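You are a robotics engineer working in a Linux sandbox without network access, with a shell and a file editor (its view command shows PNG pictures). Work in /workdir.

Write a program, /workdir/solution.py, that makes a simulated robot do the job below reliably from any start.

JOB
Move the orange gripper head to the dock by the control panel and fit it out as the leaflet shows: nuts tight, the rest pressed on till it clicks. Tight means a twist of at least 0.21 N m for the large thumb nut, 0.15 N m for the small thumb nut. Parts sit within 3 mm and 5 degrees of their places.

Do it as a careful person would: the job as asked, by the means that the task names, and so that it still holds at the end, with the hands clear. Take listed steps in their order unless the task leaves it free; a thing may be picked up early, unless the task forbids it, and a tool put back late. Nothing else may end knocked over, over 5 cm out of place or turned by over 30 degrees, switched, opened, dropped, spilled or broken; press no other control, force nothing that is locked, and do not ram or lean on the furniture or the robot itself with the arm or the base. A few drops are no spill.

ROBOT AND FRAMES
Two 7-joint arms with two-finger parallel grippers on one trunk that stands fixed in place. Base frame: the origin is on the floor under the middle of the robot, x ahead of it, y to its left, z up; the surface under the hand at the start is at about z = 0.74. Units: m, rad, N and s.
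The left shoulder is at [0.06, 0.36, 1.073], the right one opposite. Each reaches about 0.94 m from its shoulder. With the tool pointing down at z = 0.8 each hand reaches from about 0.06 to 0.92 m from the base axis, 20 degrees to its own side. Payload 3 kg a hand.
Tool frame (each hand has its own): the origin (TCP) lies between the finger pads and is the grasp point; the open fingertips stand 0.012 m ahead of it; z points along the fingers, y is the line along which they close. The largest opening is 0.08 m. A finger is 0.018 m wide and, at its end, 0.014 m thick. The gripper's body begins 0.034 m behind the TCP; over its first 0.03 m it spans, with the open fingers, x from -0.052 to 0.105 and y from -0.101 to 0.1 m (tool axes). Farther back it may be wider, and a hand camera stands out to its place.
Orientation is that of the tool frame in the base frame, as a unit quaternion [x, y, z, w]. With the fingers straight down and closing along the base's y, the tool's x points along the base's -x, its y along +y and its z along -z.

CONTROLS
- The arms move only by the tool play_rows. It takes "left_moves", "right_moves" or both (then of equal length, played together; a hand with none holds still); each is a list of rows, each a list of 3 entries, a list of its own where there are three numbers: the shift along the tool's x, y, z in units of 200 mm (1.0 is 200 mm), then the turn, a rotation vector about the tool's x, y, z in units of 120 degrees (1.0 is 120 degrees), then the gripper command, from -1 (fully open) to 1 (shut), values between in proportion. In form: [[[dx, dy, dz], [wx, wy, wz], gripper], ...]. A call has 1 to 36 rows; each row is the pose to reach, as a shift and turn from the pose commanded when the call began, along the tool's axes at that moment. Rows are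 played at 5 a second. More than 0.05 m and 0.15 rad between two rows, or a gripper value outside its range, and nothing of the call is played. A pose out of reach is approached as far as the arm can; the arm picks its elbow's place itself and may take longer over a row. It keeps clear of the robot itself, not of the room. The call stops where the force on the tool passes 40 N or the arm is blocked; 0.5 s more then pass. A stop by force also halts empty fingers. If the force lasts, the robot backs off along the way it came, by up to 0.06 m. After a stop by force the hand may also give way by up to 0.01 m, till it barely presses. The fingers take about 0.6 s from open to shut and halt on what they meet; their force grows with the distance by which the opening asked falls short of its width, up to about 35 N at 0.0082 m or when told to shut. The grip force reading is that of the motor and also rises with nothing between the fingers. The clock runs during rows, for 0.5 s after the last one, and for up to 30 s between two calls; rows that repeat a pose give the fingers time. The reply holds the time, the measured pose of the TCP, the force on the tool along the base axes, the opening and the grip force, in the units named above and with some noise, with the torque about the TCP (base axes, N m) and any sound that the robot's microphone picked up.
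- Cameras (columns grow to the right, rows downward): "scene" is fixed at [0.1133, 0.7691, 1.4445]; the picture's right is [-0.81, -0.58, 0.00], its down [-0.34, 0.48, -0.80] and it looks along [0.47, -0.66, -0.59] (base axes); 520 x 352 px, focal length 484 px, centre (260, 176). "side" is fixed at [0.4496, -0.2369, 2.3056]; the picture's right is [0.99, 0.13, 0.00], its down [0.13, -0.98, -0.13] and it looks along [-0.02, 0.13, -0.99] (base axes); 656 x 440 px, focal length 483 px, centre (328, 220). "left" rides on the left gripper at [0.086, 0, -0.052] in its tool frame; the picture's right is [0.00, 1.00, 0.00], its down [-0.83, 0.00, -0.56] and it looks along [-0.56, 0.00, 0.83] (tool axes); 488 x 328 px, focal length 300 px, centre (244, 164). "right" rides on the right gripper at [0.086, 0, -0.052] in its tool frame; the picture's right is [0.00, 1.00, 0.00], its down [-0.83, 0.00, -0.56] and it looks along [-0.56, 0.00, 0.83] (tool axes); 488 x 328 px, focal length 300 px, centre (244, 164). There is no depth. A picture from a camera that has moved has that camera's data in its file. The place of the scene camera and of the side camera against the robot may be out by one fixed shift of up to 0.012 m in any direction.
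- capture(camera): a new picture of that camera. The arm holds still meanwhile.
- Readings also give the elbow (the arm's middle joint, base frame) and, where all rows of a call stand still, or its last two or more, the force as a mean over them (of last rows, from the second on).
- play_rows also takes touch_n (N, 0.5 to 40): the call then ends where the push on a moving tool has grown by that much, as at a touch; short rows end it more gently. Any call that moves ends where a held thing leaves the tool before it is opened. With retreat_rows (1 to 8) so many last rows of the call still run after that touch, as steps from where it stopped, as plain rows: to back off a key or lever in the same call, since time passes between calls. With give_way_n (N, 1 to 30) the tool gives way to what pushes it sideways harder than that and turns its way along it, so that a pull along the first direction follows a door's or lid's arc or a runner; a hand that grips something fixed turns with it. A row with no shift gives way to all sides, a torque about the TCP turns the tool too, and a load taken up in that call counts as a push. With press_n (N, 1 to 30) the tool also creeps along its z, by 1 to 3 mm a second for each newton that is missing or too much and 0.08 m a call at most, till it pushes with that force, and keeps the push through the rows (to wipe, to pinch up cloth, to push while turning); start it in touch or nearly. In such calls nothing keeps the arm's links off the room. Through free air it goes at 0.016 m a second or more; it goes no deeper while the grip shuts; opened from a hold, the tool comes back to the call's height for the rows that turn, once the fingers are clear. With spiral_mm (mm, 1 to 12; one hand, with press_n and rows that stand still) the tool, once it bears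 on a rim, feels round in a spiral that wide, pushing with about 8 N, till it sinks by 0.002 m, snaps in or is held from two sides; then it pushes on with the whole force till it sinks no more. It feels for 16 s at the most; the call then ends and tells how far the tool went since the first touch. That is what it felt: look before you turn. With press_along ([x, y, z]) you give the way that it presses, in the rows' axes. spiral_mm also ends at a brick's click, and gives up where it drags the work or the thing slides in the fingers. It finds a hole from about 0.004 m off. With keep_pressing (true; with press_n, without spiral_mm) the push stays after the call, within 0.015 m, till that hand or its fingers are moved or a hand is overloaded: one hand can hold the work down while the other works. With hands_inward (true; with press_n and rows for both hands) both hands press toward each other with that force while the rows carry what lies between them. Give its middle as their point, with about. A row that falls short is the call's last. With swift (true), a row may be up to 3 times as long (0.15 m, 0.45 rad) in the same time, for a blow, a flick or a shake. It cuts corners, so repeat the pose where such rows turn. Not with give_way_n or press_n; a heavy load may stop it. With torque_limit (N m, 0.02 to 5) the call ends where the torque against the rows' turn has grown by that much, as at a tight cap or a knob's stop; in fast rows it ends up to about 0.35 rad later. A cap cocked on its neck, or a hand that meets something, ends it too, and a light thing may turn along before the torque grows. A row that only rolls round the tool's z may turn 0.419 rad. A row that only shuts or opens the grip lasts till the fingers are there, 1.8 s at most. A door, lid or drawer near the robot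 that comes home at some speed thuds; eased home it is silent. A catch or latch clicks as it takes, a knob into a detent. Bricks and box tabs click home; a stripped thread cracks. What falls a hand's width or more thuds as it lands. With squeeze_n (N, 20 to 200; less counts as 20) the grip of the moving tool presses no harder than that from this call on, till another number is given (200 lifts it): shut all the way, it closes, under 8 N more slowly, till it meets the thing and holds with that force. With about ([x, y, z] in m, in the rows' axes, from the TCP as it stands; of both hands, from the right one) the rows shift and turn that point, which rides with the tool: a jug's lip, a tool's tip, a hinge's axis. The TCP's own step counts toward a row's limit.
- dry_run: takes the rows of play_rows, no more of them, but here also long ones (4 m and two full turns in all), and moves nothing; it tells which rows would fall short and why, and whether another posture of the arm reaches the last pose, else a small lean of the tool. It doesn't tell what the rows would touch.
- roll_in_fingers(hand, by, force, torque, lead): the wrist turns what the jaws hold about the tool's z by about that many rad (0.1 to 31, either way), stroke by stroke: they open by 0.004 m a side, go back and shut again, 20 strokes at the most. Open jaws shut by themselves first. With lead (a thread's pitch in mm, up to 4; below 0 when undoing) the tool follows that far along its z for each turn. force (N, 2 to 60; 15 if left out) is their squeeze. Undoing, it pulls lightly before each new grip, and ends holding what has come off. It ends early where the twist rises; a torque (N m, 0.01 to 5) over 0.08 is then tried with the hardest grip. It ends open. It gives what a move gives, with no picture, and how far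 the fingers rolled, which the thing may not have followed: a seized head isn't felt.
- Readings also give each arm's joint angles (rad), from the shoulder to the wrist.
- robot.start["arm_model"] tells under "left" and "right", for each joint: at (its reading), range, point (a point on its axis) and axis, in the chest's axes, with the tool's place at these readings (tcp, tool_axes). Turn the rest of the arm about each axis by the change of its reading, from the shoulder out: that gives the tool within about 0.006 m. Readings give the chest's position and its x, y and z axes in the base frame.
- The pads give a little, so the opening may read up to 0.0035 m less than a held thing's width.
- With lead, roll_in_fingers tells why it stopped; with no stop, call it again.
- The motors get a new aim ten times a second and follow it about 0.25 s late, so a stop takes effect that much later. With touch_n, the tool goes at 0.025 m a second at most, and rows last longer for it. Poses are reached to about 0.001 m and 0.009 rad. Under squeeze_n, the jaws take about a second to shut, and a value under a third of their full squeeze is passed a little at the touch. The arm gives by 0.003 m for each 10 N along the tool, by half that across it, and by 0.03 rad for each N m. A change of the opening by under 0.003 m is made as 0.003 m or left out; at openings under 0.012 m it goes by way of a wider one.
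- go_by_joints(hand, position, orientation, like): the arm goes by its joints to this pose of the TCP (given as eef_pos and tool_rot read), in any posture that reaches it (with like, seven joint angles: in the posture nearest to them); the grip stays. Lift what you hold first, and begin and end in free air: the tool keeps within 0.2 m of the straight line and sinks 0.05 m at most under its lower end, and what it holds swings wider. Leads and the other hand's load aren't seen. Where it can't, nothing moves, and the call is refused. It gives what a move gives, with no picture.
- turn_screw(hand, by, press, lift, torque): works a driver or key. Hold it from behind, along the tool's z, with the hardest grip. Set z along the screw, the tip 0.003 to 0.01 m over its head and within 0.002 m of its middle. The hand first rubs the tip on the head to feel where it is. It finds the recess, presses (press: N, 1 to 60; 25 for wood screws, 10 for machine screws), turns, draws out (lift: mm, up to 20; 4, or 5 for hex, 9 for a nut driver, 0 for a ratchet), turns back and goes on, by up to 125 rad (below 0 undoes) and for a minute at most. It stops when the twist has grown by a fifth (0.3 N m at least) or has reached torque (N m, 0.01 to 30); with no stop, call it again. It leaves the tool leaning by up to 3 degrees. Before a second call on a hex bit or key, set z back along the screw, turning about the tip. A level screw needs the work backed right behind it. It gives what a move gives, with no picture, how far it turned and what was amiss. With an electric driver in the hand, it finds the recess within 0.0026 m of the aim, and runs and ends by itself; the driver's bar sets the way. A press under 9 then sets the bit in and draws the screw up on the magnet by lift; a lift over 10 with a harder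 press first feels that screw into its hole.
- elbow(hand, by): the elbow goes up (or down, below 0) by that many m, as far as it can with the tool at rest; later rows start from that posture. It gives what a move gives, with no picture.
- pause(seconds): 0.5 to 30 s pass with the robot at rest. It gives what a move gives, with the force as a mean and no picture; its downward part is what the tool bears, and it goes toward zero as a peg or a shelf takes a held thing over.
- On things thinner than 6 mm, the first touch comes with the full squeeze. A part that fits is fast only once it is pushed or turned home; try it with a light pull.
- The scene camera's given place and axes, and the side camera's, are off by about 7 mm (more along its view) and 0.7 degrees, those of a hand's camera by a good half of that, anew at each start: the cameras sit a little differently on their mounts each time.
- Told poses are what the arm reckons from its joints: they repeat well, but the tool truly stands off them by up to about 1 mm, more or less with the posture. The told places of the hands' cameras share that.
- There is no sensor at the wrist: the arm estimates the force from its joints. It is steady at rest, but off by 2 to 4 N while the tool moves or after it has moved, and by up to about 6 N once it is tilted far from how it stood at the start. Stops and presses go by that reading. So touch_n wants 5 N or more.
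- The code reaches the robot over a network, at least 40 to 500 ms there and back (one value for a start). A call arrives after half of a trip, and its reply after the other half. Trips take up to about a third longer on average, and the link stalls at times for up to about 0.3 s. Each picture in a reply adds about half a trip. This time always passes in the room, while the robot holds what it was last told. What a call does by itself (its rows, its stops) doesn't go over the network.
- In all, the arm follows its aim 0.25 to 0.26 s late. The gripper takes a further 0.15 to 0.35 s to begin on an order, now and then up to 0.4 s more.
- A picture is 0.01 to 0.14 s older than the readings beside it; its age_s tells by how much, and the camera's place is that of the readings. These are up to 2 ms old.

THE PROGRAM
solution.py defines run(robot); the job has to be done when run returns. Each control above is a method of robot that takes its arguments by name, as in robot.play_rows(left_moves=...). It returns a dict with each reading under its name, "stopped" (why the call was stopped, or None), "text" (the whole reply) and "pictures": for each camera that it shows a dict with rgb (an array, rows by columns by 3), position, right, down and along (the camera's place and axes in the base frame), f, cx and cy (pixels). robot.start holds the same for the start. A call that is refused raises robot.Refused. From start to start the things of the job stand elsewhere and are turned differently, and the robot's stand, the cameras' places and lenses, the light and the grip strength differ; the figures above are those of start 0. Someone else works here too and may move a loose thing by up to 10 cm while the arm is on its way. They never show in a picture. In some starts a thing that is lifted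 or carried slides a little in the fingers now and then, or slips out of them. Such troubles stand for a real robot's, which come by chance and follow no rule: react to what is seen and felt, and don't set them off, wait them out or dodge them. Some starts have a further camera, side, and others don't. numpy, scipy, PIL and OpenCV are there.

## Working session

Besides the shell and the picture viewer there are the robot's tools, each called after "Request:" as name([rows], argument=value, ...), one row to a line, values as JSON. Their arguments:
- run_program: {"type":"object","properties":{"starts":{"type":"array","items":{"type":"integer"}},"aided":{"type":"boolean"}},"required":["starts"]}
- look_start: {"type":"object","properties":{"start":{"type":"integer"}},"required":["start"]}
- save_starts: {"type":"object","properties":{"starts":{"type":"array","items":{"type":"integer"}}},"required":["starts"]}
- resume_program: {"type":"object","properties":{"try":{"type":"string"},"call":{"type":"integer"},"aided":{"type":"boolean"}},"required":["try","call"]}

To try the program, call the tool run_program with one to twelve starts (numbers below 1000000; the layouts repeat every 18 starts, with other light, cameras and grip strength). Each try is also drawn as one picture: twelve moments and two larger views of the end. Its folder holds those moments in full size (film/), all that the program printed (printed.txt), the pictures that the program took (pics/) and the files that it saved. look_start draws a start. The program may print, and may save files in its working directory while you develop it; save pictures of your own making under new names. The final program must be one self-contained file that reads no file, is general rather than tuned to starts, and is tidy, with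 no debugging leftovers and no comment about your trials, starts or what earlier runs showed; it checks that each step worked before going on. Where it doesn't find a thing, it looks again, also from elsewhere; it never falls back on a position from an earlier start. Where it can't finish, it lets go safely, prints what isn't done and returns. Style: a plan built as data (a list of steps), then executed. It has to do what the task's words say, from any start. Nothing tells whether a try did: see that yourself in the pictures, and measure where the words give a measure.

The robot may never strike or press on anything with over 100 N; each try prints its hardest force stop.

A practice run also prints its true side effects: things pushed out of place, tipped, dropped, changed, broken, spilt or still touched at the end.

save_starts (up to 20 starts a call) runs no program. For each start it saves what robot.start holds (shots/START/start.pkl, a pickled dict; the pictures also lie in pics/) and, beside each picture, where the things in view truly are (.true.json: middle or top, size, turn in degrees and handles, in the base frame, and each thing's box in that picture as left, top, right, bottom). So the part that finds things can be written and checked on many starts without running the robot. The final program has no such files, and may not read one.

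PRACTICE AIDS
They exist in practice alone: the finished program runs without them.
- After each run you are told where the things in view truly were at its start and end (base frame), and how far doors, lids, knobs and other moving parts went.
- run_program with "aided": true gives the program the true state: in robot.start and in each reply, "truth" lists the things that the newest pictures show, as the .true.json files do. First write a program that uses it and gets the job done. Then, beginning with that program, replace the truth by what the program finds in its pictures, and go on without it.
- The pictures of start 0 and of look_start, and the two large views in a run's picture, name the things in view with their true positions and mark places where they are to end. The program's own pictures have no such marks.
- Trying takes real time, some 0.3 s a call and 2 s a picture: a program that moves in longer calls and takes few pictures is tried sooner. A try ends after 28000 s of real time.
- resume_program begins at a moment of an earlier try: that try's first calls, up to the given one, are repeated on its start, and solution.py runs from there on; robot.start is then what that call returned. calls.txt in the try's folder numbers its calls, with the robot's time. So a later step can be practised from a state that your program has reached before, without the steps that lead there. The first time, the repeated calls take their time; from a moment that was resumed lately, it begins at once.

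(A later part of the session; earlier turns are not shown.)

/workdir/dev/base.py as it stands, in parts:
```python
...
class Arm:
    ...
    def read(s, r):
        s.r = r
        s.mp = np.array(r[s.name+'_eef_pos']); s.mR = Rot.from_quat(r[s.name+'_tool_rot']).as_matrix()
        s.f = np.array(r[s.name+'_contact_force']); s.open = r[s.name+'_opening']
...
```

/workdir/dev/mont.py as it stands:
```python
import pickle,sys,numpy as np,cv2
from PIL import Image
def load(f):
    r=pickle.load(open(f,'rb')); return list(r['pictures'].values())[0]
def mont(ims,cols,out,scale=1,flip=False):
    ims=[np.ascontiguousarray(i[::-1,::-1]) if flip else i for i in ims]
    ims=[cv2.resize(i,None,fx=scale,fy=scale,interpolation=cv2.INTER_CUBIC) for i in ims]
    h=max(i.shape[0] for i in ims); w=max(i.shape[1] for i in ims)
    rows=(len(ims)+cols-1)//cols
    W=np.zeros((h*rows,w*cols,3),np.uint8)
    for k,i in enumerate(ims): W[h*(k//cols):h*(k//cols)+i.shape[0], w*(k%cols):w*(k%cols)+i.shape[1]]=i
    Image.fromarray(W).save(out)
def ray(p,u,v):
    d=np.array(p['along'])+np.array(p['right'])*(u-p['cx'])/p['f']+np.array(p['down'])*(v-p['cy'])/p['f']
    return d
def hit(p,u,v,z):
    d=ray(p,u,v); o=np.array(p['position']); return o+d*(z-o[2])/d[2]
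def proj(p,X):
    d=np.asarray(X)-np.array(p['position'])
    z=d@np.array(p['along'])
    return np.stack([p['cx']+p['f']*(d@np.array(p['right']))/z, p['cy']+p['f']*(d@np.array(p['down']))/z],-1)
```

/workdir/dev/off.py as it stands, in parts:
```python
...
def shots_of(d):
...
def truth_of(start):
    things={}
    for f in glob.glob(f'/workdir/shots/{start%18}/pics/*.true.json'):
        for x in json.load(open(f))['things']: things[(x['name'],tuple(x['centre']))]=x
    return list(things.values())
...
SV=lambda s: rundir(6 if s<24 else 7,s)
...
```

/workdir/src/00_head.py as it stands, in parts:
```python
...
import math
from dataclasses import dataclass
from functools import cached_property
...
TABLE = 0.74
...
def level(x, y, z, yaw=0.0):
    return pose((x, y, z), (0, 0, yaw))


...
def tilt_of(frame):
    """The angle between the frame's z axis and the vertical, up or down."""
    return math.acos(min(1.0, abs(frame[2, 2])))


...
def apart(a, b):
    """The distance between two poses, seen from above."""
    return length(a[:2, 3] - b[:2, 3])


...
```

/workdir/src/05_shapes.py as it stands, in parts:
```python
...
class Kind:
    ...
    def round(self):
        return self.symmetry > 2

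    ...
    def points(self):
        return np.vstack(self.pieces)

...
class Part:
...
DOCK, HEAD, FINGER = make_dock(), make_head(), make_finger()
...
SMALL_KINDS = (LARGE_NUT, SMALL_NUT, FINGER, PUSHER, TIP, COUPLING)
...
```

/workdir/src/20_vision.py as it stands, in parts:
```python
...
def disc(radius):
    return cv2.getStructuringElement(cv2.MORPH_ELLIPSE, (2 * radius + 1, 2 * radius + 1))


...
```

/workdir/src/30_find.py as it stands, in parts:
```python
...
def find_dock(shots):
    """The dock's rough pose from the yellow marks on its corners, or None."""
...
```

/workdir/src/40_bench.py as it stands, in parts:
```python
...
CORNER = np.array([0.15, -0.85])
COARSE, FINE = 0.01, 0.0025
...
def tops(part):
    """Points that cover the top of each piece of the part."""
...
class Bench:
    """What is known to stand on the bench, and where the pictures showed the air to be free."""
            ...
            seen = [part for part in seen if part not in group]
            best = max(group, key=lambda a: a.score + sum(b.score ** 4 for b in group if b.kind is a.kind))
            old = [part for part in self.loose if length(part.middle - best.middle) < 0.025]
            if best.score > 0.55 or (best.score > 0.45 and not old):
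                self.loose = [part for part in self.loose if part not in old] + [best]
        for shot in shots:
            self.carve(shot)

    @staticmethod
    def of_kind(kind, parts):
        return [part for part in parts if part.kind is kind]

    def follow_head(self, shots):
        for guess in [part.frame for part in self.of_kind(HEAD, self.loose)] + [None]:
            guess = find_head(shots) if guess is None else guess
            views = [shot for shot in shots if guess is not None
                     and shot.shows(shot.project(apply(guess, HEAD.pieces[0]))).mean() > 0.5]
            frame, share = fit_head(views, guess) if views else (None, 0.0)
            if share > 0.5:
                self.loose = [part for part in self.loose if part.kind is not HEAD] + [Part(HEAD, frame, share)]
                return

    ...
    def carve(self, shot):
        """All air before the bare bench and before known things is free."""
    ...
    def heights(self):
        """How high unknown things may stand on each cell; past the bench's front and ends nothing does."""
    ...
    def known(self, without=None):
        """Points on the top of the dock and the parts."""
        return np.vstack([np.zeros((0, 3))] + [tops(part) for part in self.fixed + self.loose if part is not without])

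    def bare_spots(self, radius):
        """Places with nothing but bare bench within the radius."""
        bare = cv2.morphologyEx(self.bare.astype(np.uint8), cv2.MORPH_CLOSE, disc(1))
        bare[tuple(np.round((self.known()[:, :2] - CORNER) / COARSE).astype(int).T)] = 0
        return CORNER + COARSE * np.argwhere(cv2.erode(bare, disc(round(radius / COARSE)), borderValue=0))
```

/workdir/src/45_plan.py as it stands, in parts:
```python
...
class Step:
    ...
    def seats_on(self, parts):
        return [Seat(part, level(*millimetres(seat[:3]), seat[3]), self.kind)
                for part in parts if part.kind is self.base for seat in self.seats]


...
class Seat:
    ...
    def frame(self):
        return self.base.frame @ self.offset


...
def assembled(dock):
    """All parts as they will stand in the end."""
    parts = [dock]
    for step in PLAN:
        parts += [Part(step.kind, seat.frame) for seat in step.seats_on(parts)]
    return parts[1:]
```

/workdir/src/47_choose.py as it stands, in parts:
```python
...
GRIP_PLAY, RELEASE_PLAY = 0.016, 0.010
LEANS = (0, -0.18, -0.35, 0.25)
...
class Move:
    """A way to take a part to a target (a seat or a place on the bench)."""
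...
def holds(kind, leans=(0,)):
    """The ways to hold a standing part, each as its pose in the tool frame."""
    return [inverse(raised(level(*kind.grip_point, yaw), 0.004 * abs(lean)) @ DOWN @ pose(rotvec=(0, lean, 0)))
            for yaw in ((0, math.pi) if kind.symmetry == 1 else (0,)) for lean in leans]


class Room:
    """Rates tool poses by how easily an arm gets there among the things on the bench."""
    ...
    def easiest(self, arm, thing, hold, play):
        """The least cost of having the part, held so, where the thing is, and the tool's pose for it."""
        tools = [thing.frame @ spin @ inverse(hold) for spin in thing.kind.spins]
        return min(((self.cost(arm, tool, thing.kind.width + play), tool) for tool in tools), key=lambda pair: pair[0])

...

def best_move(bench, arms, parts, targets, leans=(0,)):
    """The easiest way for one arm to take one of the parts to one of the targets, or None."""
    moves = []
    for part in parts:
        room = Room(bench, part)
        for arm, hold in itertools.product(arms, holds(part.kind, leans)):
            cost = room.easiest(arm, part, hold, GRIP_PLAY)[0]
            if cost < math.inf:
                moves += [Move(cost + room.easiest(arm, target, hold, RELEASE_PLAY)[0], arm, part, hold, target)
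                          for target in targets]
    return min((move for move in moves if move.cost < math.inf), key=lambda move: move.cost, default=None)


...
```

```bash
cd /workdir; python3 - <<'E'
f='src/47_choose.py'
s=open(f).read()
s=s[:s.index('def best_move(')]+'''class Chooser:
    """Chooses which arm takes which part where, and how it holds it."""

    def __init__(self, bench, arms):
        self.bench, self.arms = bench, arms

    def picks(self, parts, leans=(0,), extra=()):
        """All ways to take up one of the parts, the easiest first."""
        moves = [Move(room.easiest(arm, part, hold, GRIP_PLAY)[0], arm, part, hold, None)
                 for part in parts for room in [Room(self.bench, part, extra)]
                 for arm in self.arms for hold in holds(part.kind, leans)]
        return sorted((move for move in moves if move.cost < math.inf), key=lambda move: move.cost)

    def best(self, picks, targets):
        """The easiest of the picks that goes on to one of the targets, or None."""
        room = Room(self.bench)
        moves = [replace(pick, target=target,
                         cost=pick.cost + room.easiest(pick.arm, target, pick.hold, RELEASE_PLAY)[0])
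                 for pick in picks for target in targets]
        return min((move for move in moves if move.cost < math.inf), key=lambda move: move.cost, default=None)

    def direct(self, parts, seats):
        return self.best(self.picks(parts), seats)

    def relay(self, picks):
        """A move to a stand on the bare bench from which the part can go straight to a seat, or None."""
        if not picks:
            return None
        kind, finished = picks[0].part.kind, assembled(self.bench.fixed[0])
        room, later = Room(self.bench), Room(self.bench, extra=finished)
        seats = [seat for seat in Bench.of_kind(kind, finished) if not self.bench.filled(seat)]
        onward = [(arm, hold) for arm in self.arms for hold in holds(kind)
                  if any(room.easiest(arm, seat, hold, RELEASE_PLAY)[0] < math.inf for seat in seats)]
        yaws = [0] if kind.round else np.arange(0, 2 * math.pi, math.pi / 4)
        for group in ([pick for pick in picks if pick.cost < picks[0].cost + 1], picks):
            for spot in self.spots(kind, picks[0].part.middle):
                stands = [stand for yaw in yaws for stand in [Part(kind, level(*spot, TABLE, yaw))]
                          if any(later.easiest(arm, stand, hold, GRIP_PLAY)[0] < 1.5 for arm, hold in onward)]
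                move = stands and self.best(group, stands)
                if move:
                    return move
        return None

    def spots(self, kind, near):
        """Spots where a part has room, the roomy, handy and near ones first."""
        for margin in (0.05, 0.035, 0.02):
            spots = self.bench.bare_spots(np.linalg.norm(kind.points[:, :2], axis=1).max() + margin)
            stretches = np.max([np.linalg.norm(spots - arm.shoulder, axis=1) for arm in self.arms], 0)
            spots = spots[np.argsort(4 * np.maximum(stretches, 0.68) + np.linalg.norm(spots - near[:2], axis=1))]
            while len(spots):
                yield spots[0]
                spots = spots[np.linalg.norm(spots - spots[0], axis=1) > 0.04]

    def way_round(self, parts):
        """A move that brings one of the parts to a better place, or else takes a neighbour out of its way."""
        def gap(other):
            return min(apart(other.frame, part.frame) for part in parts)

        neighbours = sorted((other for other in self.bench.loose if 0 < gap(other) < 0.1), key=gap)
        groups = [parts] + [[other] for other in neighbours]
        return next(filter(None, (self.relay(self.picks(group, LEANS)) for group in groups)), None)

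    def hemmed_in(self, part):
        """Whether the part will be hard to get at once the steps up to its own are done."""
        finished = assembled(self.bench.fixed[0])
        before = finished[:max(i for i, other in enumerate(finished) if other.kind is part.kind)]
        now, later = (min((pick.cost for pick in self.picks([part], LEANS, extra)), default=math.inf)
                      for extra in ((), before))
        return later > now + 1.5
'''
open(f,'w').write(s)
def sub(f,a,b,n=1):
    s=open(f).read(); assert a in s,(f,a); open(f,'w').write(s.replace(a,b,n))
sub('src/00_head.py','import dataclass','import dataclass, replace')
sub('src/40_bench.py','''    def follow_head(''','''    def filled(self, seat):
        return any(apart(part.frame, seat.frame) < 0.012 for part in self.of_kind(seat.kind, self.fixed))

    def follow_head(''')
E
cat > tmp/t15.py <<'E'
exec(open('/workdir/dev/off.py').read())
K={k.name:k for k in SMALL_KINDS+(HEAD,)}
for st in map(int,sys.argv[1:]):
    arms,shots,log=shots_of(SV(st)); T=truth_of(st); arms=list(arms.values())
    b=Bench(); d=Part(DOCK,find_dock(shots)); b.fixed.append(d); ch=Chooser(b,arms)
    b.loose=[Part(K[x['name']],level(*x['centre'][:2],TABLE+(0.006 if 'head' in x['name'] else 0),math.radians(x['yaw']))) for x in T if x['name'] in K]
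    for s in shots: b.carve(s)
    t0=time.time(); out=[]
    def shift(m,tag):
        b.loose.remove(m.part); b.loose.append(m.target); out.append(f'[{tag} {m.part.kind.name.split()[-1]} {m.arm.name[0]}{m.cost:.1f} lean{tilt_of(m.hold):.2f}->{m.target.frame[:2,3].round(2)}]')
    for p in list(b.loose):
        if ch.hemmed_in(p):
            m=ch.way_round([p])
            if m is None: out.append('NOCLEAR '+p.kind.name); continue
            shift(m,'clear')
    for step in PLAN:
        seats=step.seats_on(b.fixed); n=0
        while seats:
            parts=[p for p in b.loose if p.kind is step.kind]
            m=ch.direct(parts,seats)
            if m is None:
                n+=1
                m=ch.way_round(parts)
                if m is None or n>6: out.append('FAIL '+step.kind.name); b.fixed+=[Part(step.kind,s.frame) for s in seats]; break
                shift(m,'relay'); continue
            room=Room(b,m.part); c,tool=room.easiest(m.arm,m.target,m.hold,RELEASE_PLAY)
            out.append(f'{step.kind.name.split()[-1][0]}:{m.arm.name[0]}'+(f'{m.cost-c:.0f}+{c:.0f}' if m.cost>2.5 else ''))
            b.loose.remove(m.part); b.fixed.append(Part(step.kind,m.target.frame)); seats.remove(m.target)
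    print(st%18,f'{time.time()-t0:.0f}s',' '.join(out))
E
(python3 tmp/t15.py 18 20 22 24 25 > tmp/o1.txt 2>&1 & python3 tmp/t15.py 28 29 30 32 34 > tmp/o2.txt 2>&1; wait); cat tmp/o1.txt tmp/o2.txt
```

```text
0 7s h:r n:r n:r f:r [relay finger r1.3 lean0.18->[ 0.58 -0.35]] f:r n:r n:r p:r t:r t:r t:r t:r c:r c:r12+1
2 7s h:l n:l [relay nut r0.0 lean0.00->[ 0.51 -0.15]] n:l f:r [relay finger r0.1 lean0.00->[ 0.51 -0.15]] f:l n:l n:l p:l t:l t:r t:r5+2 [relay tip r2.1 lean0.35->[ 0.61 -0.04]] t:l c:r [relay coupling r0.0 lean0.00->[ 0.47 -0.18]] c:l
4 8s [clear pusher l1.2 lean0.18->[0.43 0.2 ]] h:l n:l n:l f:r f:r n:l [relay nut r2.3 lean0.18->[ 0.52 -0.13]] n:r p:r t:l t:r t:r t:r c:r c:r
6 8s [clear finger r0.0 lean0.00->[ 0.64 -0.31]] h:l n:l n:l f:r f:r n:l n:r p:l18+0 t:l t:r t:r t:r c:l c:r
7 7s [clear pusher r0.6 lean0.00->[ 0.56 -0.16]] [clear tip l5.3 lean0.35->[0.53 0.  ]] h:l n:l n:l0+8 f:r4+2 [relay finger r1.5 lean0.18->[ 0.52 -0.25]] f:l n:l [relay nut r3.8 lean0.18->[0.51 0.16]] n:l p:l t:l t:l t:l [relay tip r0.3 lean0.00->[ 0.53 -0.13]] t:l c:r [relay coupling r9.3 lean0.35->[ 0.53 -0.13]] c:l
10 7s [clear tip l1.1 lean0.18->[0.37 0.08]] h:l4+0 n:r n:r f:r f:l n:r n:r p:l t:l t:r t:r t:r c:r c:r
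11 8s h:l n:l n:l f:l [relay finger r0.2 lean0.00->[ 0.46 -0.32]] f:r n:r n:l p:l t:l t:r t:r t:r c:r c:r
12 6s h:l n:r n:r f:r8+1 [relay finger r1.5 lean0.18->[ 0.46 -0.32]] f:r n:r n:r p:l t:r t:r t:r t:r c:r c:r2+1
14 9s [clear nut r0.8 lean0.00->[ 0.43 -0.17]] h:l n:l n:r f:r f:r n:r n:r p:l t:r t:r t:r3+0 t:r6+1 c:l c:r
16 8s [clear finger r0.8 lean0.00->[ 0.69 -0.33]] [clear pusher l6.4 lean0.35->[0.53 0.29]] h:l20+1 n:l [relay nut r0.0 lean0.00->[ 0.58 -0.12]] n:l0+9 f:r [relay nut r0.4 lean0.00->[ 0.73 -0.1 ]] [relay nut r0.4 lean0.00->[ 0.66 -0.29]] FAIL gripper finger n:l [relay nut r0.0 lean0.00->[0.52 0.01]] n:l p:l t:l t:l [relay tip r0.0 lean0.00->[0.52 0.01]] t:l [relay tip r0.0 lean0.00->[0.52 0.01]] t:l c:l c:l
```

```bash
cd /workdir; sed -i 's/for margin in (0.05, 0.035, 0.02):/for margin in (0.05, 0.03, 0.01):/' src/47_choose.py; python3 tmp/t15.py 34; cat >> tmp/t15.py <<'E'
if len(sys.argv)==2:
    im=np.dstack([b.bare*255,b.free[...,0]*255,b.heights()/0.28*255]).astype(np.uint8); im=cv2.resize(im,None,fx=5,fy=5,interpolation=cv2.INTER_NEAREST)
    for x in T: cv2.circle(im,tuple(((np.array(x['centre'][:2])-CORNER)/COARSE*5)[::-1].astype(int).tolist()),5,(255,0,0),-1)
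    mont([im],1,'tmp/a.png',flip=True)
E
python3 tmp/t15.py 34 >/dev/null
```

```text
16 8s [clear finger r0.8 lean0.00->[ 0.69 -0.33]] [clear pusher l6.4 lean0.35->[0.53 0.29]] h:l20+1 n:l [relay nut r0.0 lean0.00->[ 0.57 -0.12]] n:l0+9 f:r [relay nut r0.4 lean0.00->[ 0.73 -0.1 ]] [relay nut r0.4 lean0.00->[ 0.66 -0.29]] FAIL gripper finger n:l [relay nut r0.0 lean0.00->[0.52 0.01]] n:l p:l t:l t:l [relay tip r0.0 lean0.00->[0.52 0.01]] t:l [relay tip r0.0 lean0.00->[0.52 0.01]] t:l c:l c:l
```

View /workdir/tmp/a.png

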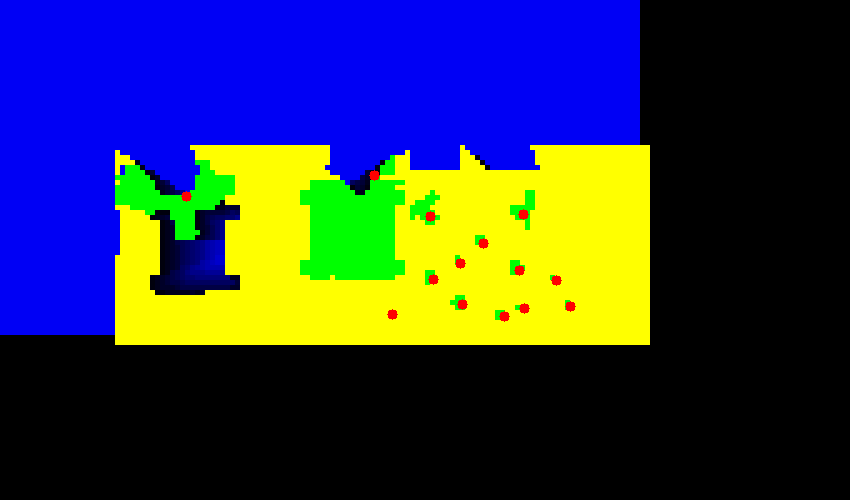

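```bash
cd /workdir; sed -e "s/if m is None or n>6: out/if m is None and step.kind is FINGER: dbg()\n                if m is None or n>6: out/" -e "s/^K=/def dbg():\n    print([p.frame[:2,3] for p in parts],[s.frame[:2,3] for s in seats]); pk=ch.picks(parts,LEANS); print([(p.arm.name,round(p.cost,1),round(tilt_of(p.hold),2)) for p in pk]); print([s.round(2) for s in ch.spots(FINGER,parts[0].middle)])\n    room=Room(b)\n    print([(a.name,room.easiest(a,seats[0],h,0.01)[0]) for a in arms for h in holds(FINGER)])\nK=/" tmp/t15.py > tmp/t16.py; python3 tmp/t16.py 34
```

```text
[array([ 0.721, -0.197])] [array([0.6806, 0.1829])]
[('right', np.float64(1.1), 0.35), ('right', np.float64(1.9), 0.18), ('right', np.float64(2.3), 0.0), ('right', np.float64(3.7), 0.25)]
[array([ 0.59, -0.37]), array([ 0.75, -0.31]), array([ 0.74, -0.35]), array([ 0.69, -0.1 ]), array([ 0.74, -0.1 ]), array([ 0.59, -0.34]), array([ 0.52, -0.37]), array([ 0.56, -0.37]), array([ 0.74, -0.29]), array([ 0.62, -0.37]), array([ 0.66, -0.37]), array([ 0.73, -0.33]), array([0.61, 0.31]), array([ 0.78, -0.29]), array([ 0.7 , -0.36]), array([ 0.77, -0.33]), array([0.65, 0.32]), array([ 0.74, -0.37]), array([ 0.78, -0.37]), array([0.75, 0.31]), array([0.79, 0.31])]
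[('left', np.float64(0.7276414939676629)), ('left', np.float64(0.5298763654801542)), ('right', inf), ('right', inf)]
16 8s [clear finger r0.8 lean0.00->[ 0.69 -0.33]] [clear pusher l6.4 lean0.35->[0.53 0.29]] h:l20+1 n:l [relay nut r0.0 lean0.00->[ 0.57 -0.12]] n:l0+9 f:r [relay nut r0.4 lean0.00->[ 0.73 -0.1 ]] [relay nut r0.4 lean0.00->[ 0.66 -0.29]] FAIL gripper finger n:l [relay nut r0.0 lean0.00->[0.52 0.01]] n:l p:l t:l t:l [relay tip r0.0 lean0.00->[0.52 0.01]] t:l [relay tip r0.0 lean0.00->[0.52 0.01]] t:l c:l c:l
```

```bash
cd /workdir; python3 - <<'E'
f='src/47_choose.py'
s=open(f).read()
a=s.index("        yaws = [0] if kind.round else"); b=s.index("    def way_round")
s=s[:a]+'''        for group in ([pick for pick in picks if pick.cost < picks[0].cost + 1], picks):
            for stand in self.stands(kind, picks[0].part.middle):
                if any(later.easiest(arm, stand, hold, GRIP_PLAY)[0] < 1.5 for arm, hold in onward):
                    move = self.best(group, [stand], room)
                    if move:
                        return move
        return None

    def stands(self, kind, near):
        """Where a part could stand on the bare bench: the roomy, handy and near places first."""
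        spacing = self.bench.spacing()
        cells = 2 * np.argwhere(spacing[::2, ::2] > 0.02)
        spots = CORNER + COARSE * cells
        stretches = np.max([np.linalg.norm(spots - arm.shoulder, axis=1) for arm in self.arms], 0)
        ratings = 4 * np.maximum(stretches, 0.68) + np.linalg.norm(spots - near[:2], axis=1)
        options = []
        for yaw in [0] if kind.round else np.arange(0, 2 * math.pi, math.pi / 6):
            footprint = np.round(tops(Part(kind, level(0, 0, 0, yaw)))[:, :2] / COARSE).astype(int)
            under = np.clip(cells[:, None] + np.unique(footprint, axis=0), 0, np.array(spacing.shape) - 1)
            gaps = spacing[under[..., 0], under[..., 1]].min(1)
            options += [(rating + 10 * max(0, 0.05 - gap), *spot, yaw)
                        for rating, gap, spot in zip(ratings, gaps, spots) if gap > 0.015]
        return (Part(kind, level(x, y, TABLE, yaw)) for _, x, y, yaw in sorted(options))

'''+s[b:]
s=s.replace('''    def best(self, picks, targets):
        """The easiest of the picks that goes on to one of the targets, or None."""
        room = Room(self.bench)
''','''    @staticmethod
    def best(picks, targets, room):
        """The easiest of the picks that goes on to one of the targets, or None."""
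''').replace("self.best(self.picks(parts), seats)","self.best(self.picks(parts), seats, Room(self.bench))")
open(f,'w').write(s)
f='src/40_bench.py'
s=open(f).read()
s=s[:s.index('    def bare_spots')]+'''    def spacing(self):
        """For each cell, how far the bench is bare round it."""
        bare = cv2.morphologyEx(self.bare.astype(np.uint8), cv2.MORPH_CLOSE, disc(1))
        bare[tuple(np.round((self.known()[:, :2] - CORNER) / COARSE).astype(int).T)] = 0
        return COARSE * cv2.distanceTransform(bare, cv2.DIST_L2, 5)
'''
open(f,'w').write(s)
E
(python3 tmp/t15.py 18 20 22 24 25 > tmp/o1.txt 2>&1 & python3 tmp/t15.py 28 29 30 32 34 > tmp/o2.txt 2>&1; wait); cat tmp/o1.txt tmp/o2.txt
```

```text
0 7s h:r n:r n:r f:r [relay finger r1.4 lean0.18->[ 0.41 -0.21]] f:l n:r n:r p:r t:r t:r t:r t:r c:r c:r12+1
2 7s h:l n:l [relay nut r0.0 lean0.00->[ 0.51 -0.15]] n:l f:r [relay finger r0.1 lean0.00->[ 0.53 -0.13]] f:l n:l n:l p:l t:l t:r t:r5+2 [relay tip r2.1 lean0.35->[ 0.61 -0.03]] t:l c:r [relay coupling r0.0 lean0.00->[ 0.47 -0.17]] c:l
4 8s [clear pusher l1.2 lean0.18->[0.43 0.19]] h:l n:l n:l f:r f:r n:l [relay nut r2.3 lean0.18->[ 0.51 -0.13]] n:r p:r t:l t:r t:r t:r c:r c:r
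6 8s [clear finger r0.1 lean0.00->[ 0.45 -0.09]] h:l n:l n:l f:r f:r n:l n:r p:l18+0 t:l t:r t:r t:r c:l c:r
7 7s [clear pusher l0.5 lean0.00->[0.53 0.01]] [clear tip l5.3 lean0.35->[0.51 0.15]] h:l n:l n:l0+8 f:r4+2 [relay finger r1.6 lean0.18->[ 0.53 -0.13]] f:l n:l [relay nut r3.8 lean0.18->[ 0.53 -0.13]] n:l p:l t:l t:l t:l [relay tip r0.3 lean0.00->[ 0.53 -0.13]] t:l c:r [relay coupling r9.3 lean0.35->[ 0.53 -0.13]] c:l
10 8s [clear tip l1.1 lean0.18->[ 0.37 -0.05]] h:l4+0 n:r n:r f:r f:l n:r n:r p:l t:l t:r t:r t:r c:r c:r
11 8s h:l n:l n:l f:l [relay finger r0.2 lean0.00->[ 0.43 -0.11]] f:l n:r n:l p:l t:l t:r t:r t:r c:r c:r
12 6s h:l n:r n:r f:r8+1 [relay finger r1.6 lean0.18->[0.43 0.09]] f:r n:r n:r p:l t:r t:r t:r t:r c:r c:r2+1
14 8s [clear nut r0.8 lean0.00->[ 0.53 -0.13]] h:l n:l n:r f:r f:r n:r n:r p:l t:r t:r t:r3+0 t:r6+1 c:l c:r
16 7s [clear finger r0.9 lean0.00->[0.51 0.15]] [clear pusher l6.3 lean0.35->[ 0.51 -0.01]] h:l20+1 n:l [relay nut r0.0 lean0.00->[ 0.57 -0.11]] n:l0+9 f:l [relay finger r2.2 lean0.35->[0.51 0.15]] f:l n:l n:l p:l t:l t:l [relay tip r0.0 lean0.00->[0.51 0.01]] t:l [relay tip r0.0 lean0.00->[0.51 0.01]] t:l c:l c:l
```

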